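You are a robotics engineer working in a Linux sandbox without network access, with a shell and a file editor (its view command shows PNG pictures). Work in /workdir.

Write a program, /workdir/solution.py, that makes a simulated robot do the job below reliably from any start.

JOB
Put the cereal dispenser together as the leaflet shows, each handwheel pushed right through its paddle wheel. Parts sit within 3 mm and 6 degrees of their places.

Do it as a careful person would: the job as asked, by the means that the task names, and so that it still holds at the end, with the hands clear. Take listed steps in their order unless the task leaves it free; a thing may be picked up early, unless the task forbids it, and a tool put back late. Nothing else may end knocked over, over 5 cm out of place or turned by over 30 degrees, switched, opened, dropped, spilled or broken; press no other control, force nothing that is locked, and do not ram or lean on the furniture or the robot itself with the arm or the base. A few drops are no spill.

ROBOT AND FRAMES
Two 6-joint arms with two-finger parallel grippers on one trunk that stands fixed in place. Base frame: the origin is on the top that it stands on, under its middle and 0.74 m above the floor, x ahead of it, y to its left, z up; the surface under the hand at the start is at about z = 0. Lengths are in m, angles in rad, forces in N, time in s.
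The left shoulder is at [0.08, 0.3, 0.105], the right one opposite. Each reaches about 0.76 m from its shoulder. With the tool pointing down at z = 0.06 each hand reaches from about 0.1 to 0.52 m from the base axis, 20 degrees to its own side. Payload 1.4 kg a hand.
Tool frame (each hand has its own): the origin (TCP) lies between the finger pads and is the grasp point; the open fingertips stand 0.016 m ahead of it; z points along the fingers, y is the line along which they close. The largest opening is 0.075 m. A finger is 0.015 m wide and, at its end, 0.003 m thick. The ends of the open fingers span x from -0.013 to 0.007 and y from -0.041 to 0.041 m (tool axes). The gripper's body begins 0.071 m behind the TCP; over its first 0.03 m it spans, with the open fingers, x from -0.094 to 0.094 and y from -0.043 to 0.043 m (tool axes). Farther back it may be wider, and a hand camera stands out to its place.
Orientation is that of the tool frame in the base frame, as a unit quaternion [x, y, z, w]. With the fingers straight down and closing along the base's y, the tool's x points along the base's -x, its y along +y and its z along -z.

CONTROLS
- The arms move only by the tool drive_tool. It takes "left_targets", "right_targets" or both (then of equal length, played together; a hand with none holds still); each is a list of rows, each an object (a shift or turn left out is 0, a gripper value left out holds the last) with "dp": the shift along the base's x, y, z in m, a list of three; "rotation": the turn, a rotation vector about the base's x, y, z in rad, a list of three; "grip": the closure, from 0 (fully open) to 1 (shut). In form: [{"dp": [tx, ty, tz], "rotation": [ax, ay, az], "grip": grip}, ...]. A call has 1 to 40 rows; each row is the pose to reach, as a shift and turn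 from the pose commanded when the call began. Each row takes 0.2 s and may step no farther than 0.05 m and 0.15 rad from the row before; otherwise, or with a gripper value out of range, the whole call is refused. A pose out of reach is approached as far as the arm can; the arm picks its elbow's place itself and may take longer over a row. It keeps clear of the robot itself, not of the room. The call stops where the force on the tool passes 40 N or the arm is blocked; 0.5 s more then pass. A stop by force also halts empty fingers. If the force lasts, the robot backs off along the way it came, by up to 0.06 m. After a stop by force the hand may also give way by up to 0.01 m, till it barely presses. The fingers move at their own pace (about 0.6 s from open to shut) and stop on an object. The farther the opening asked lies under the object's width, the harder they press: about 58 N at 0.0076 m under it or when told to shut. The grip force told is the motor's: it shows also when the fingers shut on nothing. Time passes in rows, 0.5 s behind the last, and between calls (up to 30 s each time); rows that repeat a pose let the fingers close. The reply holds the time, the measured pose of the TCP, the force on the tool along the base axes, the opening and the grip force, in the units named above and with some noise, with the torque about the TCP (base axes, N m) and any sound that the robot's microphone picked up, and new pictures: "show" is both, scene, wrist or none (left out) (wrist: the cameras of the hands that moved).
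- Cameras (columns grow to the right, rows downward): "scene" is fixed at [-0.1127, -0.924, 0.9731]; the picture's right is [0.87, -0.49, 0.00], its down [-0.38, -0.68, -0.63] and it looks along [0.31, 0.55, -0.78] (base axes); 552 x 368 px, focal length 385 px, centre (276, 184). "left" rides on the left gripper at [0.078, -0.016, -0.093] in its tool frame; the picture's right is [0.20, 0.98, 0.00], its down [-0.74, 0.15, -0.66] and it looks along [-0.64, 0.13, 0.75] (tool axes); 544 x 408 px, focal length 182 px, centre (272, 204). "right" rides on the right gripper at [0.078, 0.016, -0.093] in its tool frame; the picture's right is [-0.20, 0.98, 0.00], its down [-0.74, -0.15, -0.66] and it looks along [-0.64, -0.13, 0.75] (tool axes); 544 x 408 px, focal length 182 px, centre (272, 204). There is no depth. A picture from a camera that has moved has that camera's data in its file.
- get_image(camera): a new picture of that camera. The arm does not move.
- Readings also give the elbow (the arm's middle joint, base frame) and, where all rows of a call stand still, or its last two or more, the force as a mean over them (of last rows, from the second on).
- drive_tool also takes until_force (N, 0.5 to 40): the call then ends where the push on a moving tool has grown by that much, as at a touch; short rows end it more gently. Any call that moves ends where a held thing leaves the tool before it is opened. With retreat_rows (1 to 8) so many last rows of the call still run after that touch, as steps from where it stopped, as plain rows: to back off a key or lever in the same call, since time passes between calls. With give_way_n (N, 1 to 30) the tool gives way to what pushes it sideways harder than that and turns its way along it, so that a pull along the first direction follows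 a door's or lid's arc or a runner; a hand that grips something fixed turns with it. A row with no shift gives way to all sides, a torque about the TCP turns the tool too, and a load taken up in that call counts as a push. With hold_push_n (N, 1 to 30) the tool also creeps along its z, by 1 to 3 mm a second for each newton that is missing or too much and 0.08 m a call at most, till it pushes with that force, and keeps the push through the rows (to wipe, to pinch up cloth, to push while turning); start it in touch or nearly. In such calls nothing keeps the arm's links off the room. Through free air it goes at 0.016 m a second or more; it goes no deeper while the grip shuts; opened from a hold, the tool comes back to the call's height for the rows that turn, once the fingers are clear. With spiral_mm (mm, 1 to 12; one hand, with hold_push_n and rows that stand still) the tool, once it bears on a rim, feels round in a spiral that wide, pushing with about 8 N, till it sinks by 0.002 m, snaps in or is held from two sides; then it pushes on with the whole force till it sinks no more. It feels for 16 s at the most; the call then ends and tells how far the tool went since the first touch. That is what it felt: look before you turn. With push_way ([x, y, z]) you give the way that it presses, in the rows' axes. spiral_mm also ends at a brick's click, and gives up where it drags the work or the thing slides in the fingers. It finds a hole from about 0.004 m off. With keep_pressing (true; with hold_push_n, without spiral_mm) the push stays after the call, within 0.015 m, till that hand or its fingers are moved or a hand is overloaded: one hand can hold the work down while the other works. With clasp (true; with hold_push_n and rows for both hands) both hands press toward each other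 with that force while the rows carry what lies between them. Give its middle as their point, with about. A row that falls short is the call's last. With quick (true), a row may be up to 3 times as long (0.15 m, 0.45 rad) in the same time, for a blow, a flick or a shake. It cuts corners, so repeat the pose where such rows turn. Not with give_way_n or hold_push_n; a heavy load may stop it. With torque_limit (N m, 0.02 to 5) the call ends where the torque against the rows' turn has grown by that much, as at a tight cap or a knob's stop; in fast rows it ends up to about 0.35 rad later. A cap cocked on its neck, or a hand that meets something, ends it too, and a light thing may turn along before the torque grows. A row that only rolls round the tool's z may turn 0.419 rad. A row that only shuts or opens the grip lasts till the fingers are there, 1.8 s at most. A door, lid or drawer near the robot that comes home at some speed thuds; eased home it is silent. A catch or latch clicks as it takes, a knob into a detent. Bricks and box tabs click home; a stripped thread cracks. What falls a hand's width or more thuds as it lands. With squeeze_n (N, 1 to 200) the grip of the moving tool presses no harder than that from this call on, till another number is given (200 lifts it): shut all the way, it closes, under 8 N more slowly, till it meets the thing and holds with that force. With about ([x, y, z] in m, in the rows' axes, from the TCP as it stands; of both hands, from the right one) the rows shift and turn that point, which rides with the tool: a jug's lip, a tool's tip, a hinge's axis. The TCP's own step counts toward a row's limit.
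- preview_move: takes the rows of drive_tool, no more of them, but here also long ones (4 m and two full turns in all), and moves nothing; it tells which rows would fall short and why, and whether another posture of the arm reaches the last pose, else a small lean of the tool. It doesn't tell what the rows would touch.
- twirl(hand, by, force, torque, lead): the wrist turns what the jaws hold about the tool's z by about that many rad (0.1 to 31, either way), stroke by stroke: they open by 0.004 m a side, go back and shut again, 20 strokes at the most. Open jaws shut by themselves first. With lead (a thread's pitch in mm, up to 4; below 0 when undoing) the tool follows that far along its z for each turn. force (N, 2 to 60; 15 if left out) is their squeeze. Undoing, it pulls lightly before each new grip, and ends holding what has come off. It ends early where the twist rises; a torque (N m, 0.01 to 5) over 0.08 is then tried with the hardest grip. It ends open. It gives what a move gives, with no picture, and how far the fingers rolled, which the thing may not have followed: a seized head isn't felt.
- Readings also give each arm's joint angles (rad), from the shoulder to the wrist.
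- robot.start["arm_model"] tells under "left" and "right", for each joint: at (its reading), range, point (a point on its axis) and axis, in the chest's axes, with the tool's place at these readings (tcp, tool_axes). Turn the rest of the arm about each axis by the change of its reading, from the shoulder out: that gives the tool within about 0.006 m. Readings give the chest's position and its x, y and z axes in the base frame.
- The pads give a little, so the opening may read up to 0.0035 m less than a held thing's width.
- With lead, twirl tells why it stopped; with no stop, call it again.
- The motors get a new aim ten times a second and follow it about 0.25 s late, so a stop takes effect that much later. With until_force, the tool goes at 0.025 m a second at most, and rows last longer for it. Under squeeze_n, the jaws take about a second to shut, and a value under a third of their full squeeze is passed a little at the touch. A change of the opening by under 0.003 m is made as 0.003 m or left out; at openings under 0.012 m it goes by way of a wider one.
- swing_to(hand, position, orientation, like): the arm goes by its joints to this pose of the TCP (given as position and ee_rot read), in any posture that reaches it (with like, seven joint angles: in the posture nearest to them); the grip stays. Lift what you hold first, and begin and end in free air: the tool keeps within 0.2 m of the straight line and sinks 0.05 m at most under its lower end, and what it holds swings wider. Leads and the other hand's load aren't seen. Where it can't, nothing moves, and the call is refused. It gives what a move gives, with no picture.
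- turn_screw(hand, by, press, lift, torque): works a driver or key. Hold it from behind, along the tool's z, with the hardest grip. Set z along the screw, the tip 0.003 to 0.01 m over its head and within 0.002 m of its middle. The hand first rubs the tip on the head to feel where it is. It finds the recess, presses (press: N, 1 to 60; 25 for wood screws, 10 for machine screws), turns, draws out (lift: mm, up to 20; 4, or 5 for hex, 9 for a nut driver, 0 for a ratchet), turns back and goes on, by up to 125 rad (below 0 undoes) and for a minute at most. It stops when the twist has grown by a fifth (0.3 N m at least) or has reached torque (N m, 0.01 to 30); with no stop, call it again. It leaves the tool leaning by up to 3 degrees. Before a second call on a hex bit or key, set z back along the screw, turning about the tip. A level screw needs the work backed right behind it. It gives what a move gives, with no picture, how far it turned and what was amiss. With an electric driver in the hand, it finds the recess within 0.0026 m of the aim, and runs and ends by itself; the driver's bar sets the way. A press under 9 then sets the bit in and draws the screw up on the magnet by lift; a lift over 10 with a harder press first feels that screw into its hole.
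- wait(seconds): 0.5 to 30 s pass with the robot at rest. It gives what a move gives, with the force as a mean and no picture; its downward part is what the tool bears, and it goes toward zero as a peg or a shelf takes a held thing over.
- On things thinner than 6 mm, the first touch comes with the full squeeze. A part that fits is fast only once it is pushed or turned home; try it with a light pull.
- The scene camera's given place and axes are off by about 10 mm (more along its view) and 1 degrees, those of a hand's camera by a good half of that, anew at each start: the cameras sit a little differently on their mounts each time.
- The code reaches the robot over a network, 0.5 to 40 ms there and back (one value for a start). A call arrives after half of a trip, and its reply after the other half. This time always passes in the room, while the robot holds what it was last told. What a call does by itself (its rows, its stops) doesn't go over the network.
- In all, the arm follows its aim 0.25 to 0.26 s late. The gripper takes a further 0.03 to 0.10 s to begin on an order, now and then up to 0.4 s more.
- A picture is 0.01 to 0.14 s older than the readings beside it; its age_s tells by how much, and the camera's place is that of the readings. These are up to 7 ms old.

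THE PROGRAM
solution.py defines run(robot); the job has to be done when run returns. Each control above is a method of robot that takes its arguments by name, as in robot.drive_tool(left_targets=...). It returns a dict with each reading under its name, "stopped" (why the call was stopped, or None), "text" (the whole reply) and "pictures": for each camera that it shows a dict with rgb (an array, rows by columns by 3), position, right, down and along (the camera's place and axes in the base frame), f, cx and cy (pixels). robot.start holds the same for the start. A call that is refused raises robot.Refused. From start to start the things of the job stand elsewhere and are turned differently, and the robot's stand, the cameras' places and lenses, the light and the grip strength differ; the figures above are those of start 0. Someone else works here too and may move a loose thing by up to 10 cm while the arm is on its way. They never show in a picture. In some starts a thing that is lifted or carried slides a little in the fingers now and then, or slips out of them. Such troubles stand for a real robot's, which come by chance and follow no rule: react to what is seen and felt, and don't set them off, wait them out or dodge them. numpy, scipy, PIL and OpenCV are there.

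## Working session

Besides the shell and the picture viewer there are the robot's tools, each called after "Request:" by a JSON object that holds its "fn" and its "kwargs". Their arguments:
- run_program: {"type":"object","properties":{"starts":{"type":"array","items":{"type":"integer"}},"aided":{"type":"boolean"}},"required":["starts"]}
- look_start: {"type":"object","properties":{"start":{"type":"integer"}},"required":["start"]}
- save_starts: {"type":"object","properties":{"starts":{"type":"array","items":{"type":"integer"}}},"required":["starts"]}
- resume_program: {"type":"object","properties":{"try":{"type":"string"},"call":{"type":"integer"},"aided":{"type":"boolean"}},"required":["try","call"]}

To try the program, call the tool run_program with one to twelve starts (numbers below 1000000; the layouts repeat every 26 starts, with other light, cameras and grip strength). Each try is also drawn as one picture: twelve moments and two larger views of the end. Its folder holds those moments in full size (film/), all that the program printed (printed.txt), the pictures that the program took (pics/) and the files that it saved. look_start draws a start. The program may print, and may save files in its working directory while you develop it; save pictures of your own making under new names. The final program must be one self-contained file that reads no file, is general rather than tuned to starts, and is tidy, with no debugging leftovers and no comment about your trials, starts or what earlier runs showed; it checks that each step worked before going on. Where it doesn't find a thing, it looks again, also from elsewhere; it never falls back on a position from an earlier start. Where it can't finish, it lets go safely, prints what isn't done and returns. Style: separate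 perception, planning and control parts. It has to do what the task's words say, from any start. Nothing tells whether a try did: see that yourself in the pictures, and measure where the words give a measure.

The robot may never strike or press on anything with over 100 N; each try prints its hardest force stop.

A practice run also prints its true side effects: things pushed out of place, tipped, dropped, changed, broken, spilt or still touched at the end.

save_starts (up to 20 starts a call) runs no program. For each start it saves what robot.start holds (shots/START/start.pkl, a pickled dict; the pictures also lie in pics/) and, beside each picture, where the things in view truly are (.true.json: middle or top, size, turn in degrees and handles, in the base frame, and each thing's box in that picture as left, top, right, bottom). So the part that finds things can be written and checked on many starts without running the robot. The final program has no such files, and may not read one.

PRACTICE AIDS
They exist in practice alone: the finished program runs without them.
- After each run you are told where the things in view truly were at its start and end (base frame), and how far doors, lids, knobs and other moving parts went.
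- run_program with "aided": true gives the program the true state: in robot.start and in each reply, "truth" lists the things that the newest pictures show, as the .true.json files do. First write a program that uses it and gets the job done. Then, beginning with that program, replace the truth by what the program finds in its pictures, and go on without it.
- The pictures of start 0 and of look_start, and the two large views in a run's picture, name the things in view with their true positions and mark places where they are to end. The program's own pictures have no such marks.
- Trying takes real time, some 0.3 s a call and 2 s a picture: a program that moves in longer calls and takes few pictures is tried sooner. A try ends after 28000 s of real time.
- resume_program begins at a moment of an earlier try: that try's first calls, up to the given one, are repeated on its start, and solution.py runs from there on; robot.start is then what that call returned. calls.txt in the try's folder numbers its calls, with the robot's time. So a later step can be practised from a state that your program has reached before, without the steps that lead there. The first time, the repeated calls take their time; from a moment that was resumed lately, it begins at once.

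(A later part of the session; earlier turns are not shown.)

```bash
cd /workdir && cat src/c_arm.py src/e_fit.py
```

```text
# ======================================================================================
# The arms' geometry
# ======================================================================================

SIDES = {"right": 1, "left": -1}
LOWER = np.array([-2.583, -1.535, 0.035, -1.535, 0.035, -2.059])
UPPER = np.array([3.019, 2.059, 3.054, 1.535, 3.106, 2.059])
UPPER_ARM, FOREARM, WRIST_DROP = 0.264, np.array([0.245, 0.0, 0.06]), 0.074
WRIST_TO_TOOL = np.array([-0.044, 0.0, -0.1662])
FINGERS_DOWN = np.diag([-1.0, 1.0, -1.0])
WIDEST = 0.075

FINGER_BALLS = np.array([  # x, distance outside the pad, z, radius
    (3.5, 1.5, 13.5, 2.5), (-3, 1.5, 13.5, 2.5), (-9, 2, 8, 3), (3, 2.5, 3, 3.5), (-16, 3, -2, 4),
    (1, 4.5, -12, 5.5), (-25, 4.5, -12, 5.5), (-2, 8, -29, 9), (-21, 8, -29, 9), (-40, 8, -31, 9),
    (-6, 12, -54, 13), (-32, 12, -54, 13), (-58, 12, -56, 13), (-82, 12, -67, 13)]) * MM
BODY_BALLS = np.array(  # x, y toward the camera's side, z, radius
    [(x, y, -84, 16) for x in (-8, -44, -80) for y in (-33, 0, 33)]
    + [(-44, 0, -115, 33), (-44, 0, -145, 33), (5, 5, -121, 11), (32, 9, -116, 11), (58, 13, -110, 11),
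       (87, 17, -103, 22)]) * MM
LINK_RADII = np.array([38, 36, 36, 44, 36, 34, 34, 34, 38, 40, 36]) * MM
FINGER_COUNT = 2 * len(FINGER_BALLS)


def arm_root(hand):
    return np.array([0.06, -0.3 * SIDES[hand], 0.105])


def arm_chain(hand, q):
    """A point on each joint's axis, the axes, and the tool's pose."""
    s, q = SIDES[hand], np.moveaxis(q, -1, 0)
    turn = rot_z(s * q[0])
    shoulder = arm_root(hand) + 0.02 * turn[..., 0]
    elbow = shoulder + UPPER_ARM * (turn @ rot_y(q[1]))[..., 2]
    wrist = elbow + turn @ rot_y(q[1] + q[2] - np.pi / 2) @ FOREARM
    pitched = turn @ rot_y(q[1] + q[2] + q[3] - np.pi)
    knuckle = wrist - WRIST_DROP * pitched[..., 2]
    rolled = pitched @ rot_x(-s * (q[4] - np.pi / 2)) @ rot_z(-s * q[5])
    points = np.stack([shoulder - 0.02 * turn[..., 0], shoulder, elbow, wrist, knuckle, knuckle], -2)
    axes = np.stack([s * turn[..., 2]] + 3 * [turn[..., 1]] + [-s * pitched[..., 0], -s * rolled[..., 2]], -2)
    return points, axes, frame(knuckle + rolled @ WRIST_TO_TOOL, rolled @ FINGERS_DOWN)


def tool_pose(hand, q):
    return arm_chain(hand, q)[2]


def jacobian(hand, q, pose):
    """The twist of a pose that rides on the tool, in its own axes, for a turn of each joint."""
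    points, axes, _ = arm_chain(hand, q)
    return np.r_[(np.cross(axes, pose[:3, 3] - points) @ pose[:3, :3]).T, (axes @ pose[:3, :3]).T]


def joints_for(hand, pose):
    """Joint angles for a tool pose, with the elbow up; the elbow is straight beyond the arm's length."""
    s, rolled = SIDES[hand], pose[..., :3, :3] @ FINGERS_DOWN
    x, y, z = np.moveaxis(pose[..., :3, 3] - rolled @ WRIST_TO_TOOL - arm_root(hand), -1, 0)
    heading = np.arctan2(y, x)
    local = rot_z(-heading) @ rolled
    lean = np.arcsin(np.clip(-local[..., 1, 2], -1, 1))
    pitch, roll = np.arctan2(local[..., 0, 2], local[..., 2, 2]), np.arctan2(local[..., 1, 0], local[..., 1, 1])
    out, up = np.hypot(x, y) - 0.02 + WRIST_DROP * np.sin(pitch), z + WRIST_DROP * np.cos(pitch)
    forearm = norm(FOREARM)
    cosine = np.clip((out ** 2 + up ** 2 - UPPER_ARM ** 2 - forearm ** 2) / (2 * UPPER_ARM * forearm), -1, 1)
    bend = np.arccos(cosine)
    shoulder = np.arctan2(out, up) - np.arctan2(forearm * np.sin(bend), UPPER_ARM + forearm * cosine)
    elbow = bend + np.arctan2(FOREARM[2], FOREARM[0])
    return np.stack([s * heading, shoulder, elbow, pitch + np.pi - shoulder - elbow, np.pi / 2 - s * lean, -s * roll], -1)


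def joint_room(q):
    """How far the joints are from their stops, the elbow from being straight and the wrist from locking."""
    stops = np.minimum(q - LOWER, UPPER - q).min(-1)
    return np.minimum(stops, np.minimum(q[..., 2] - 0.5, 1.2 - np.abs(q[..., 4] - np.pi / 2)) / 2)


def gripper_balls(hand, opening):
    """Balls (x, y, z, radius) that fill the fingers, then the gripper's body and camera."""
    finger = FINGER_BALLS + [0, opening / 2, 0, 0]
    return np.concatenate([finger, finger * [1, -1, 1, 1], BODY_BALLS * [1, SIDES[hand], 1, 1]])


def link_centres(points, axes):
    """Centres of the balls that fill the upper arm, the forearm and the wrist."""
    shoulder, elbow, wrist, knuckle = (points[..., k, :] for k in (1, 2, 3, 4))
    across = unit(np.cross(wrist - elbow, axes[..., 2, :]))
    crook = elbow + 0.23 * (wrist - elbow) + 0.055 * across
    ahead = np.cross(axes[..., 3, :], unit(wrist - knuckle))
    centres = [shoulder + share * (elbow - shoulder) for share in (0.3, 0.53, 0.76, 1.0)]
    centres += [crook + share * (wrist - crook) for share in (0.0, 0.25, 0.5, 0.75, 1.0)]
    return np.stack(centres + [knuckle, knuckle + 0.06 * ahead], -2)


def arm_balls(hand, q, opening):
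    points, axes, tool = arm_chain(hand, q)
    gripper = gripper_balls(hand, opening)
    centres = np.concatenate([carry(tool, gripper[:, :3]), link_centres(points, axes)], -2)
    return centres, np.r_[gripper[:, 3], LINK_RADII]


# ======================================================================================
# Perception: pictures and the fitting of shapes to their edges
# ======================================================================================

class View:
    """A picture with its lens, how well each pixel matches each of the parts' colours, and its edges."""

    MARGIN = 64

    def __init__(self, picture):
        self.rgb = np.asarray(picture["rgb"], np.float32)
        self.f, self.centre = picture["f"], np.array([picture["cx"], picture["cy"]]) - 0.5
        self.size = np.array(self.rgb.shape[1::-1])
        axes = np.c_[picture["right"], picture["down"], picture["along"]]
        self.told_pose = frame(picture["position"], Rotation.from_matrix(axes).as_matrix())
        self.image = cv2.GaussianBlur(self.rgb, (0, 0), 0.6)
        self.logs = np.log(cv2.GaussianBlur(self.rgb, (0, 0), 0.9) + 8)
        self.colours = self.match_colours()
        self.cover_with(np.full(self.rgb.shape[:2], 9.0, np.float32))

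    def cover_with(self, depths):
        """Takes the depth of the robot in each pixel; its own gripper is at zero."""
        self.cover, self.free = depths, (depths > 0).astype(np.float32)
        self.fields = {}

    def match_colours(self):
        r, g, b = cv2.split(self.logs)
        blue, light = b - r, (r + g + b) / 3
        top = ((blue > 0.15) & (blue < 0.65) & (g > r) & (g < b + 0.03) & (light > 4.2))[::3, ::3]
        top_blue, top_light = (float(np.median(m[::3, ::3][top])) for m in (blue, light)) if top.sum() > 300 else (0.35, 4.9)
        vivid = ramp(r - np.minimum(g, b), 0.45, 0.75)
        yellowish = ramp((g - b) / np.maximum(r - b, 0.1), 0.2, 0.4)
        neutral = ramp(blue / top_blue, 0.75, 0.45) * ramp(np.maximum(r, g) - b, 0.4, 0.25)
        grey = ramp(np.maximum(np.maximum(r, g), b) - np.minimum(np.minimum(r, g), b), 0.5, 0.35)
        return {"red": vivid * (1 - yellowish),
                "orange": ramp(r - b, 0.7, 1.0) * yellowish,
                "green": ramp(g - np.maximum(r, b), 0.15, 0.35),
                "black": ramp(light - top_light, -0.45, -0.75) * grey,
                "finger": ramp(light - top_light, 0.0, -0.5) * grey,
                "white": neutral * ramp(light - top_light, -0.75, -0.35),
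                "steel": neutral,
                "haze": ramp(blue / top_blue, 0.95, 0.7) * ramp(light - top_light, -0.6, -0.3) * grey}

    def field(self, colour):
        """A padded, blurred map of edge directions (as doubled angles) and of the slope of a colour."""
        if "edges" not in self.fields:
            dx, dy = (cv2.Sobel(self.logs, cv2.CV_32F, *d, scale=0.125) for d in ((1, 0), (0, 1)))
            xx, xy, yy = (cv2.transform(m, np.ones((1, 3))) for m in (dx * dx, dx * dy, dy * dy))
            self.fields["edges"] = [m / (xx + yy + 2.5e-4) * self.free for m in (xx - yy, 2 * xy)]
        if colour not in self.fields:
            slopes = [cv2.Sobel(self.colours[colour], cv2.CV_32F, *d, scale=-0.6) * self.free for d in ((1, 0), (0, 1))]
            stack = cv2.GaussianBlur(cv2.merge(self.fields["edges"] + slopes), (0, 0), 1.4)
            self.fields[colour] = cv2.copyMakeBorder(stack, *[self.MARGIN] * 4, cv2.BORDER_CONSTANT)
        return self.fields[colour]

    def pixels(self, points):
        return self.f * points[..., :2] / np.maximum(points[..., 2:], 1e-3) + self.centre

    def rays(self, pixels):
        slopes = (np.asarray(pixels, float) - self.centre) / self.f
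        return np.concatenate([slopes, np.ones_like(slopes[..., :1])], -1)

    @staticmethod
    def sample(image, pixels):
        grid = pixels.astype(np.float32).reshape(len(pixels), -1, 2)
        values = cv2.remap(image, grid, None, cv2.INTER_LINEAR, borderMode=cv2.BORDER_REPLICATE)
        return values if pixels.ndim == 3 else values[:, 0]

    def shows(self, points):
        pixels = self.pixels(points)
        inside = (points[:, 2] > 0.02) & np.all((pixels > 2) & (pixels < self.size - 3), axis=1)
        columns, rows = np.round(pixels[inside]).astype(int).T
        inside[inside] = points[inside, 2] < self.cover[rows, columns]
        return inside

    def paint(self, image, triangles, value):
        """Fills triangles that are given in the camera's axes."""
        for corners in self.pixels(triangles[triangles[..., 2].min(1) > 0.01]):
            cv2.fillConvexPoly(image, np.round(corners).astype(np.int32), value)


class Screen:
    """Tells which points, in the camera's axes, lie behind a shape."""

    def __init__(self, shape, pose):
        corners = carry(pose, shape.triangles)
        crossed = np.cross(corners[:, [1, 2, 0]], corners[:, [2, 0, 1]])
        volume = np.einsum("ij,ij->i", crossed[:, 0], corners[:, 0])
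        facing = volume < -1e-12
        self.weights = (crossed[facing] / volume[facing, None, None]).transpose(1, 2, 0).astype(np.float32)
        self.middle = corners.reshape(-1, 3).mean(0)
        self.radius = norm(corners.reshape(-1, 3) - self.middle).max()

    def hides(self, points, slack=0.7 * MM):
        hidden, distance = np.zeros(len(points), bool), norm(points)
        near = (points @ self.middle / distance) ** 2 > self.middle @ self.middle - self.radius ** 2
        if near.any() and self.weights.size:
            a, b, c = (points[near] * (1 - slack / distance[near, None])).astype(np.float32) @ self.weights
            hidden[near] = np.any((np.minimum(np.minimum(a, b), c) >= 0) & (a + b + c > 1), axis=1)
        return hidden


class Contour:
    """Points along the edges of a shape that the camera should see, with the edges found near them."""

    SPACING = 3.0

    def __init__(self, view, shape, pose, screens, most=260):
        self.view, self.shape = view, shape
        a, b = carry(pose, shape.edges[:, 0]), carry(pose, shape.edges[:, 1])
        left, right = (shape.edges[:, k] @ pose[:3, :3].T for k in (2, 3))
        facing = np.stack([np.sum(n * (a + b), 1) for n in (left, right)])
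        outline = facing.prod(0) < 0
        wanted = (outline | ((facing.min(0) < 0) & ~shape.outline_only)) & (np.maximum(a[:, 2], b[:, 2]) > 0.02)
        ends = [np.clip(view.pixels(p), -150, view.size + 150) for p in (a, b)]
        length = norm(ends[0] - ends[1]) * wanted
        spacing = max(self.SPACING, length.sum() / (2.5 * most))
        steps = np.where(length > 0.25 * spacing, np.maximum(np.round(length / spacing), 1), 0).astype(int)
        edge = np.repeat(np.arange(len(a)), steps)
        share = (np.arange(len(edge)) - np.repeat(np.cumsum(steps) - steps, steps) + 0.5) / steps[edge]
        points = a[edge] + share[:, None] * (b - a)[edge]
        own = Screen(shape, pose)
        unhidden = ~own.hides(points)
        keep = unhidden & view.shows(points)
        plane = np.cross(a, b)
        plane *= np.where(np.sum(plane * (left + right), 1) < 0, -1, 1)[:, None]
        normals = unit(plane[edge, :2])
        step_out = np.c_[normals, np.zeros(len(edge))] * points[:, 2:] / view.f
        for screen in screens:
            keep[keep] = ~(screen.hides(points[keep]) | screen.hides((points + 2 * step_out)[keep], 3 * MM))
        self.share_seen = keep.sum() / max(unhidden.sum(), 1)
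        self.edge, self.points, self.normals = edge[keep], points[keep], normals[keep]
        self.outer = outline[self.edge] & ~own.hides((points + 1.5 * step_out)[keep] * 50)
        self.length = np.minimum(length / np.maximum(steps, 1) / self.SPACING, 1.5)[self.edge]
        self.pixels = view.pixels(self.points)

    def slopes(self, normals=None):
        """How far each point moves across its edge, in pixels, for a twist in the camera's axes."""
        normals, depth = self.normals if normals is None else normals, self.points[:, 2:]
        along = np.c_[normals, -np.sum(normals * self.points[:, :2], 1) / depth[:, 0]] * self.view.f / depth
        return np.c_[along, np.cross(self.points, along)]

    def likeness(self, shifts):
        """A rough measure of how well the contour suits the picture at each of these shifts."""
        rows = slice(None, None, max(1, len(self.points) // 80))
        field, (nx, ny) = self.view.field(self.shape.colour), self.normals[rows].T
        spots = np.round(self.pixels[rows]).astype(int) + self.view.MARGIN
        index = (spots @ [1, field.shape[1]])[:, None] + shifts @ [1, field.shape[1]]
        wanted = np.c_[nx * nx - ny * ny, 2 * nx * ny, self.normals[rows] * self.outer[rows, None]]
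        total = (field.reshape(-1, 4)[index] @ wanted[:, :, None].astype(np.float32))[..., 0].mean(0)
        return total * self.length.sum()

    def search(self, reach, most=4):
        """Finds the picture's edges near each point, and how well each suits the shape."""
        view, count = self.view, len(self.points)
        offsets = np.arange(-reach - 1.5, reach + 1.6, 0.5)
        grid = self.pixels[:, None] + offsets[:, None] * self.normals[:, None]
        tangent = self.normals[:, None, ::-1] * [1, -1]
        profile = sum(view.sample(view.image, grid + k * tangent) for k in (-1, 0, 1)) / 3
        order = np.arange(count)
        together = (self.edge[:, None] == self.edge) & (np.abs(order[:, None] - order) <= (4 if self.shape.clear else 1))
        pooled = together.sum(1)
        profile = ((together / pooled[:, None]).astype(np.float32) @ profile.reshape(count, -1)).reshape(profile.shape)
        change, third = profile[:, 2:] - profile[:, :-2], np.full(3, 1 / 3, np.float32)
        strength = np.sqrt(np.maximum(2 * change ** 2 @ third - (change @ third) ** 2, 0))
        floor = (0.9 + 0.006 * profile[:, 2:-2] @ third) * (0.4 + 1.3 / np.sqrt(pooled))[:, None]
        mid, before, after = strength[:, 1:-1], strength[:, :-2], strength[:, 2:]
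        ratio = mid / floor
        merit = np.where((mid > before) & (mid >= after), ramp(ratio, 0.6, 1.2) * ratio / (ratio + 1.5), 0)
        place = offsets[2:-2] + 0.25 * (before - after) / np.minimum(before - 2 * mid + after, -1e-6)
        spots, out = grid[:, 2:-2], 1.6 * self.normals[:, None]
        merit *= view.sample(view.free, spots + out) * view.sample(view.free, spots - out)
        colours = np.array(self.shape.edge_colours)[self.edge]
        for colour in set(colours) & set(view.colours):
            rows = colours == colour
            inner, outer = (view.sample(view.colours[colour], (spots + k * out)[rows]) for k in (-1, 1))
            suits = np.where(self.outer[rows, None], inner * (1 - 0.7 * outer), 0.6 * np.maximum(inner, outer))
            least = {"steel": 0.35, "haze": 0.7}.get(colour, 0.1)
            merit[rows] *= least + (1 - least) * suits
        best = np.argsort(-merit, 1)[:, :most]
        self.offsets, self.merits = np.take_along_axis(place, best, 1), np.take_along_axis(merit, best, 1)

    def found(self):
        """For each point, the merit of the edge that lies right on it."""
        return np.max(self.merits * np.exp(-0.5 * (self.offsets / 0.9) ** 2), 1)


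def shift_grid(reach, most=12):
    steps = np.unique(np.round(np.linspace(-reach, reach, 2 * int(min(reach / 1.5, most)) + 1))).astype(int)
    return np.stack(np.meshgrid(steps, steps), -1).reshape(-1, 2)


class Fit:
    """Brings a shape's edges onto the picture's.

    The shape is expected at a pose in the camera's axes, and off it by a twist with the covariance
    doubt. That twist is root @ unknowns, the unknowns being standard normal beforehand.
    """

    def __init__(self, view, shape, expected, doubt, screens, aligned=False):
        self.view, self.shape, self.expected, self.screens = view, shape, expected, screens
        self.root = np.linalg.cholesky(doubt)
        self.unknowns, self.information, self.scatter = np.zeros(6), np.eye(6), np.eye(6)
        self.support = self.size = self.evidence = 0.0
        if self.trace():
            self.slide(aligned)
        if self.trace() and self.blur() > 1.2:
            self.explore()
        for reach, widths in ((4, (1.5, 1.0)), (3, (0.8, 0.6, 0.6))):
            if self.trace():
                self.search(reach)
                self.unknowns = self.climb(self.unknowns[None], widths)[0][0]
        if self.trace():
            self.contour.search(2, 2)
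            self.size = self.contour.length.sum()
            self.support = self.contour.found() @ self.contour.length / self.size
            self.evidence = self.size * (self.support - 0.15) - 0.5 * self.unknowns @ self.unknowns

    def likelihood(self):
        """What the picture alone tells of the twist, as an information matrix and vector."""
        back = np.linalg.inv(self.root)
        return back.T @ (self.information - np.eye(6)) @ back, back.T @ self.information @ self.unknowns

    def trace(self):
        self.pose = nudged(self.expected, self.root @ self.unknowns)
        self.contour = Contour(self.view, self.shape, self.pose, self.screens)
        self.twists = adjoint(self.pose) @ self.root
        self.slopes = self.contour.slopes() @ self.twists
        return len(self.slopes) > 5

    def blur(self):
        """How far, in pixels, the edges may still be from where they are traced."""
        return np.percentile(norm(self.slopes @ self.scatter), 80)

    def search(self, reach):
        self.contour.search(reach)
        self.targets = self.contour.offsets + (self.slopes @ self.unknowns)[:, None]

    def slide(self, aligned):
        """Where the whole contour may lie far off, first finds the shift that suits it."""
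        count = len(self.slopes)
        drift = np.array([self.contour.slopes(np.tile(n, (count, 1))).mean(0) for n in np.eye(2)]) @ self.twists
        covariance = drift @ drift.T + 4 * np.eye(2)
        reach = min(3 * np.sqrt(np.linalg.eigvalsh(covariance)[-1]), self.view.MARGIN - 1)
        if reach > 13:
            shifts, weights = shift_grid(3 if aligned else reach, 22), np.linalg.inv(covariance)
            best = shifts[np.argmax(self.contour.likeness(shifts) - 0.5 * np.sum(shifts @ weights * shifts, 1))]
            self.unknowns = drift.T @ weights @ best
            self.scatter = np.linalg.cholesky(np.eye(6) - drift.T @ weights @ drift)

    def weigh(self, tries, width, rows=slice(None)):
        misses = self.targets[rows] - (tries @ self.slopes[rows].T)[..., None]
        return self.contour.merits[rows] * np.exp(-0.5 * (misses / width) ** 2)

    def climb(self, tries, widths):
        for width in widths:
            weights = self.weigh(tries, width)
            weight = weights.max(2) * self.contour.length / max(width, 1.0) ** 2
            targets = self.targets[np.arange(len(self.targets)), weights.argmax(2)]
            weighted = self.slopes.T * weight[:, None]
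            information = weighted @ self.slopes + np.eye(6)
            tries = np.linalg.solve(information, weighted @ targets[..., None])[..., 0]
        self.information = information[0]
        return tries, self.weigh(tries, widths[-1]).max(2) @ self.contour.length - 0.5 * np.sum(tries ** 2, 1)

    def explore(self, draws=500, kept=12):
        blur = self.blur()
        self.search(int(np.clip(2.8 * blur, 4, 30)))
        tries = self.unknowns + np.random.default_rng(0).normal(size=(draws, 6)) @ self.scatter.T
        tries[0] = self.unknowns
        width, rows = float(np.clip(blur / 2.5, 1.2, 4)), slice(None, None, max(1, len(self.slopes) // 70))
        scores = self.weigh(tries, width, rows).max(2) @ self.contour.length[rows]
        scores[0] = np.inf
        tries, scores = self.climb(tries[np.argsort(-scores)[:kept]], np.geomspace(width, 0.8, 6))
        self.unknowns = tries[np.argmax(scores)]
```

```bash
cd /workdir && cat src/f_world.py src/g_sight.py
```

```text
# ======================================================================================
# Perception: what is believed about the arms, the cameras and the parts (a Kalman filter)
# ======================================================================================

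class Belief:
    """The joint covariance of the errors of everything that is estimated."""

    def __init__(self):
        self.covariance, self.members = np.zeros((0, 0)), []

    def enrol(self, member, deviations):
        start = len(self.covariance)
        self.covariance = np.pad(self.covariance, (0, len(deviations)))
        self.members.append(member)
        slots = slice(start, len(self.covariance))
        self.covariance[slots, slots] = np.diag(deviations ** 2)
        return slots

    def change(self, slots, mapping, added):
        self.covariance[slots] = mapping @ self.covariance[slots]
        self.covariance[:, slots] = self.covariance[:, slots] @ mapping.T
        self.covariance[slots, slots] += added

    def doubt(self, twists, floor):
        return twists @ self.covariance @ twists.T + np.diag(floor ** 2)

    def learn(self, twists, fit, floor):
        weights, pull = fit.likelihood()
        gain = self.covariance @ twists.T @ np.linalg.inv(np.eye(6) + weights @ self.doubt(twists, floor))
        self.covariance -= gain @ weights @ twists @ self.covariance
        self.covariance = (self.covariance + self.covariance.T) / 2
        change = gain @ pull
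        for member in self.members:
            member.correct(change[member.slots])


class Node:
    """A pose that is estimated relative to its parent, or to the robot's base if it has none."""

    def __init__(self, belief, parent, local, deviations):
        self.belief, self.parent, self.local = belief, parent, local
        self.slots = belief.enrol(self, deviations)

    def pose(self):
        return self.local if self.parent is None else self.parent.pose() @ self.local

    def twists(self):
        """The twist of this pose, in its own axes, for each of the belief's errors."""
        if self.parent is None:
            out = np.zeros((6, len(self.belief.covariance)))
        else:
            out = adjoint(inverse(self.local)) @ self.parent.twists()
        out[:, self.slots] += np.eye(6)
        return out

    def correct(self, change):
        self.local = nudged(self.local, change)

    def looseness(self, deviations):
        """The covariance of a doubt given in the parent's axes; what a tool holds turns about the fingers."""
        back = inverse(self.local)
        root = adjoint(back if isinstance(self.parent, Tool) else turned(back[:3, :3])) * deviations
        return root @ root.T

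    def loosen(self, deviations, kept=1.0):
        self.belief.change(self.slots, kept * np.eye(6), self.looseness(deviations))

    def put(self, parent, local, deviations):
        self.parent, self.local = parent, local
        self.loosen(deviations, kept=0.0)


class Tool:
    """Where a tool truly is: its joints read wrong by a fixed part and by one that changes with posture."""

    FIXED = np.array([1.5, 1.5, 1.5, 1.8, 1.8, 2.5]) * DEG
    CHANGING = np.array([0.2, 0.3, 0.3, 0.35, 0.35, 0.35]) * DEG

    def __init__(self, belief, hand, q, opening):
        self.belief, self.hand, self.q, self.opening = belief, hand, q, opening
        self.errors = np.zeros(12)
        self.slots = belief.enrol(self, np.r_[self.FIXED, self.CHANGING])

    def misreading(self):
        return self.errors[:6] + self.errors[6:]

    def joints(self):
        return self.q + self.misreading()

    def pose(self):
        return tool_pose(self.hand, self.joints())

    def twists(self):
        out = np.zeros((6, len(self.belief.covariance)))
        out[:, self.slots] = np.tile(jacobian(self.hand, self.joints(), self.pose()), 2)
        return out

    def correct(self, change):
        self.errors += change

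    def moved(self, q, opening):
        kept = np.exp(-norm(q - self.q) / 1.2)
        self.errors[6:] *= kept
        changing = slice(self.slots.start + 6, self.slots.stop)
        self.belief.change(changing, kept * np.eye(6), np.diag(self.CHANGING ** 2 * (1 - kept ** 2)))
        self.q, self.opening = q, opening


class Part(Node):
    """A part of the dispenser. Its parent is the tool that holds it or the part that it sits on."""

    def __init__(self, belief, name, kind):
        super().__init__(belief, None, at(), np.zeros(6))
        self.name, self.kind, self.known, self.misses = name, kind, False, 0

    def held(self):
        return isinstance(self.parent, Tool)

    def middle(self):
        return carry(self.pose(), self.kind.middle)

    def lay(self, pose, shift, turn):
        """Believes the part to lie on the table, within that many millimetres and degrees."""
        self.put(None, pose, spread((shift, shift, 0.3), (0.3, 0.3, turn)))
        self.known, self.misses = True, 0

    def relabel(self, pose, wanted):
        """Takes that one of its alike orientations which brings the pose nearest to the wanted one."""
        symmetry = self.kind.symmetries[np.argmin(angle_between(pose @ self.kind.symmetries, wanted))]
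        self.local = self.local @ symmetry
        self.belief.change(self.slots, adjoint(inverse(symmetry)), 0.0)

    def overlaps(self, other):
        points = carry(inverse(other.pose()) @ self.pose(), self.kind.skin)
        low, high = other.kind.skin.min(0) + 4 * MM, other.kind.skin.max(0) - 4 * MM
        return np.mean(np.all((points > low - [0, 0, 0.01]) & (points < high), 1)) > 0.12


def joints_read(reply, hand):
    return np.delete(np.array(reply[hand + "_joint angles"], float), 2)


class World:
    def __init__(self, start):
        self.belief = Belief()
        self.tools = {hand: Tool(self.belief, hand, joints_read(start, hand), start[hand + "_finger_gap"]) for hand in SIDES}
        self.cameras = {"scene": Node(self.belief, None, View(start["pictures"]["scene"]).told_pose, spread((9, 9, 15), 1.0))}
        self.told_mounts = {}
        for hand, tool in self.tools.items():
            self.told_mounts[hand] = inverse(tool.pose()) @ View(start["pictures"][hand]).told_pose
            self.cameras[hand] = Node(self.belief, tool, self.told_mounts[hand], spread((4.5, 4.5, 7), 0.55))
        chute, paddle, hopper = chute_kind(), paddle_kind(), hopper_kind()
        kinds = [("stand", stand_kind()), ("tray", tray_kind()), ("bridge", bridge_kind())]
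        for colour in ("orange", "green"):
            kinds += [("chute", chute), ("paddle wheel", paddle), ("hopper", hopper),
                      (colour + " handwheel", handwheel_kind(colour)), (colour + " lid", lid_kind(colour))]
        self.parts = [Part(self.belief, name, kind) for name, kind in kinds]
        self.rests = []

    def note(self, reply):
        for hand, tool in self.tools.items():
            tool.moved(joints_read(reply, hand), reply[hand + "_finger_gap"])

    def named(self, name):
        return [part for part in self.parts if part.name == name]

    def known(self):
        return [part for part in self.parts if part.known]

    def layout(self):
        return {part: part.pose() for part in self.known() if not part.held()}


# ======================================================================================
# Perception: following and finding the parts in a picture
# ======================================================================================

TABLE_LOW, TABLE_HIGH = np.array([-0.06, -0.95]), np.array([0.6, 0.47])
FIT_FLOOR, FINGER_FLOOR = spread(0.2, 0.12), spread(0.5, 1.0)
STRAYS = {"held": [spread((3, 0.5, 3), (1.5, 5, 1.5)), spread((7, 1, 7), (4, 14, 4))],
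          "lying": [spread((3, 3, 0.3), (0.3, 0.3, 3)), spread((10, 10, 0.3), (0.3, 0.3, 10))],
          "seated": [spread(2, 3), spread(6, 8)]}
ENOUGH_SUPPORT = {"haze": 0.3, "steel": 0.33}


def convincing(fit, strictness=1.0):
    enough = ENOUGH_SUPPORT.get(fit.shape.colour, 0.33) * strictness
    return fit.size >= 14 and fit.support >= enough


class Sight:
    """One picture, from the scene camera or a hand's."""

    def __init__(self, world, name, picture):
        self.world, self.name, self.view, self.camera = world, name, View(picture), world.cameras[name]
        self.tool = world.tools.get(name)
        self.fits = {}
        if self.tool:
            self.tool.moved(joints_for(name, self.view.told_pose @ inverse(world.told_mounts[name])), self.tool.opening)

    def seen(self, pose):
        return inverse(self.camera.pose()) @ pose

    def calibrate_mount(self):
        """Learns from the fingers' outline how the camera sits on its gripper."""
        expected = inverse(self.camera.local)
        twists = self.tool.twists() - adjoint(self.camera.local) @ self.camera.twists()
        doubt = self.world.belief.doubt(twists, FINGER_FLOOR)
        held = [Screen(part.kind.shape, self.seen(part.pose())) for part in self.world.known() if part.parent is self.tool]
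        fit = Fit(self.view, finger_shape(self.name, self.tool.opening), expected, doubt, held)
        if convincing(fit, 1.3):
            self.world.belief.learn(twists, fit, FINGER_FLOOR)
        return fit

    def mask_robot(self):
        view = self.view
        depths = np.full(view.cover.shape, 9.0, np.float32)
        for hand, tool in self.world.tools.items():
            centres, radii = arm_balls(hand, tool.joints(), tool.opening)
            first = len(radii) - len(LINK_RADII) if hand == self.name else 0
            for centre, radius in zip(carry(self.seen(at()), centres[first:]), radii[first:] + 6 * MM):
                if centre[2] > 1.3 * radius:
                    size = view.f * radius * norm(centre) / centre[2] ** 2
                    cv2.circle(depths, np.round(view.pixels(centre)).astype(int), int(size) + 1, centre[2], -1)
        if self.tool:
            gripper = np.zeros(depths.shape, np.uint8)
            view.paint(gripper, carry(inverse(self.camera.local), finger_shape(self.name, self.tool.opening).triangles), 1)
            depths[cv2.dilate(gripper, np.ones((3, 3), np.uint8)) > 0] = 0
        view.cover_with(depths)

    def in_view(self, part):
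        """Roughly how many pixels across the part looks, or 0 if it is out of the picture."""
        middle = carry(self.seen(part.pose()), part.kind.middle)
        slack = np.arcsin(min(part.kind.radius / norm(middle), 1))
        inside = np.all(np.arctan2(np.abs(middle[:2]), middle[2]) < np.arctan(self.view.size / 2 / self.view.f) + slack)
        return 2 * self.view.f * slack * inside

    def screens(self, part):
        mine = carry(self.seen(part.pose()), part.kind.middle)
        found = []
        for other in self.world.known():
            pose = self.seen(other.pose())
            middle = carry(pose, other.kind.middle)
            gap = norm(unit(middle) - unit(mine)) - other.kind.radius / norm(middle) - part.kind.radius / norm(mine)
            if other is not part and not other.kind.shape.clear and gap < 0.1:
                found.append(Screen(other.kind.shape, pose))
        return found

    def errors(self, part):
        """The twist of a part against the camera for each of the belief's errors."""
        return part.twists() - adjoint(inverse(self.seen(part.pose()))) @ self.camera.twists()

    def fit(self, part, stray=np.zeros(6), aligned=False):
        doubt = self.world.belief.doubt(self.errors(part), FIT_FLOOR) + part.looseness(stray)
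        return Fit(self.view, part.kind.shape, self.seen(part.pose()), doubt, self.screens(part), aligned)

    def learn(self, part, fit):
        self.world.belief.learn(self.errors(part), fit, FIT_FLOOR)
        self.fits[part], part.misses = fit, 0

    def follow(self, part, watched):
        """Corrects the belief by where the part shows. A watched one, or one that fits badly, may have moved."""
        fit = self.fit(part)
        plain = fit.size > 40 and fit.contour.share_seen > 0.45
        if watched or (plain and not convincing(fit, 1.15)):
            for stray in STRAYS["held" if part.held() else "lying" if part.parent is None else "seated"]:
                moved = self.fit(part, stray)
                if convincing(moved, 1.15) and moved.evidence > max(fit.evidence, 0) * 1.12 + 3:
                    part.loosen(stray)
                    fit = self.fit(part)
        if convincing(fit):
            self.learn(part, fit)
        elif plain:
            part.misses += 1
        return fit

    def unexplained(self, colour, part):
        """The pixels of this colour that belong to neither the robot nor another known part."""
        taken = (self.view.cover < 0.25).astype(np.uint8)
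        for other in self.world.known():
            if other is not part and other in self.fits and (other.kind is part.kind or not other.kind.shape.clear):
                self.view.paint(taken, carry(self.seen(other.pose()), other.kind.shape.triangles), 1)
        taken = cv2.dilate(taken, np.ones((5, 5), np.uint8))
        return (self.view.colours[colour] > 0.5) & (taken == 0) & (self.view.cover > 8)

    def on_table(self, pixels, height):
        pose = self.camera.pose()
        rays = self.view.rays(pixels) @ pose[:3, :3].T
        return pose[:3, 3] + rays * ((height - pose[2, 3]) / np.minimum(rays[..., 2:], -1e-3))

    def seeds(self, part, colour, height):
        """Places at that height over the table where a patch of the colour shows."""
        mask = self.unexplained(colour, part)
        spots = self.on_table(np.c_[columns, rows], height)[:, :2]
        mask[rows, columns] = np.all((spots > TABLE_LOW) & (spots < TABLE_HIGH), 1) & (norm(spots) > 0.07)
        scale = lambda spot: self.view.f / carry(self.seen(at()), spot)[..., 2].clip(0.05)
        if colour == "haze":
            grid = np.mgrid[0.08:0.57:0.045, -0.8:0.35:0.045, height:1:9].reshape(3, -1).T
            grid = grid[self.view.shows(carry(self.seen(at()), grid)) & (scale(grid) > 270)]
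            pixels = self.view.pixels(carry(self.seen(at()), grid))
            if not len(grid):
                return []
            filled = self.view.sample(cv2.blur(mask.astype(np.float32), (21, 21)), pixels)
            return [grid[k] for k in np.argsort(-filled)[:24] if filled[k] > 0.25]
        _, _, stats, centres = cv2.connectedComponentsWithStats(mask.astype(np.uint8))
        spots = self.on_table(centres[1:], height)
        areas = stats[1:, cv2.CC_STAT_AREA] / scale(spots) ** 2
        fitting = (areas > 1e-4) & (areas < 6 * part.kind.radius ** 2) & (stats[1:, cv2.CC_STAT_AREA] > 15)
        return [spots[k] for k in np.argsort(-areas) if fitting[k]][:6]

    def guesses(self, part, lies):
        """Poses in which the part might lie by the patches of its colour, the likeliest first."""
        kind, ranked = part.kind, []
        step = np.clip(0.012 / kind.radius, 6 * DEG, 20 * DEG)
        for lie in lies:
            spun = lie @ kind.symmetries @ inverse(lie)
            period = 2 * np.pi / np.sum(spun[:, 2, 2] > 0.999)
            for colour, mark in kind.marks:
                mark = carry(lie, mark)
                for seed in self.seeds(part, colour, mark[2]):
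                    distance = carry(self.seen(at()), seed)[2]
                    shifts = shift_grid(np.clip(self.view.f * min(0.5 * kind.radius, 0.03) / distance, 5, 40), 9)
                    best = (0.0, None)
                    for yaw in np.arange(0, period - 1e-6, step):
                        pose = frame(seed - rot_z(yaw) @ mark, rot_z(yaw)) @ lie
                        contour = Contour(self.view, kind.shape, self.seen(pose), [], 50)
                        if contour.share_seen > 0.3 and len(contour.points) > 10:
                            scores = contour.likeness(shifts) / np.sqrt(contour.length.sum())
                            if scores.max() > best[0]:
                                pixel = self.view.pixels(carry(self.seen(at()), seed)) + shifts[scores.argmax()]
                                best = (scores.max(), shifted(pose, self.on_table(pixel, mark[2]) - seed))
                    if best[1] is not None:
                        ranked.append(best)
        return [pose for _, pose in sorted(ranked, key=lambda guess: -guess[0])]

    def find(self, part, lies):
        """Looks all over the picture for a part that is not where it was believed to be."""
        best, before = None, (part.parent, part.local, part.known, part.misses, self.world.belief.covariance.copy())
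        others = [other for other in self.world.known() if other is not part and not other.held() and not other.misses]
        for guess in self.guesses(part, lies)[:2 + len(lies)]:
            part.lay(guess, 8, 6)
            if not any(part.overlaps(other) or other.overlaps(part) for other in others):
                fit = self.fit(part, aligned=True)
                if convincing(fit, 1.2) and fit.contour.share_seen > 0.3 and (best is None or fit.evidence > best[0].evidence):
                    best = (fit, guess)
        part.parent, part.local, part.known, part.misses, self.world.belief.covariance = before
        if best:
            part.lay(best[1], 100, 30)
            self.learn(part, best[0])
        return best is not None


class Eyes:
    """Takes pictures and keeps the belief about the parts up to date."""

    def __init__(self, robot, world):
        self.robot, self.world = robot, world

    def look(self, camera, watched=()):
        return self.study(camera, self.robot.get_image(camera=camera)["pictures"][camera], watched)

    def study(self, camera, picture, watched=()):
        sight = Sight(self.world, camera, picture)
        if sight.tool:
            sight.calibrate_mount()
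        sight.mask_robot()
        faint = lambda part: part.kind.shape.colour in ENOUGH_SUPPORT
        for part in sorted(self.world.known(), key=lambda part: (part in watched, faint(part), -sight.in_view(part))):
            if sight.in_view(part) > 15 and (sight.tool or not part.kind.shape.clear):
                sight.follow(part, part in watched)
        for part in sorted(self.world.parts, key=faint):
            astray = part.known and part.misses and part.parent is None and part not in sight.fits
            if (astray or not part.known) and (sight.tool or not part.kind.shape.clear):
                if not sight.find(part, part.kind.lies[:1]) and part.misses > 1:
                    part.known = False
        return sight
```

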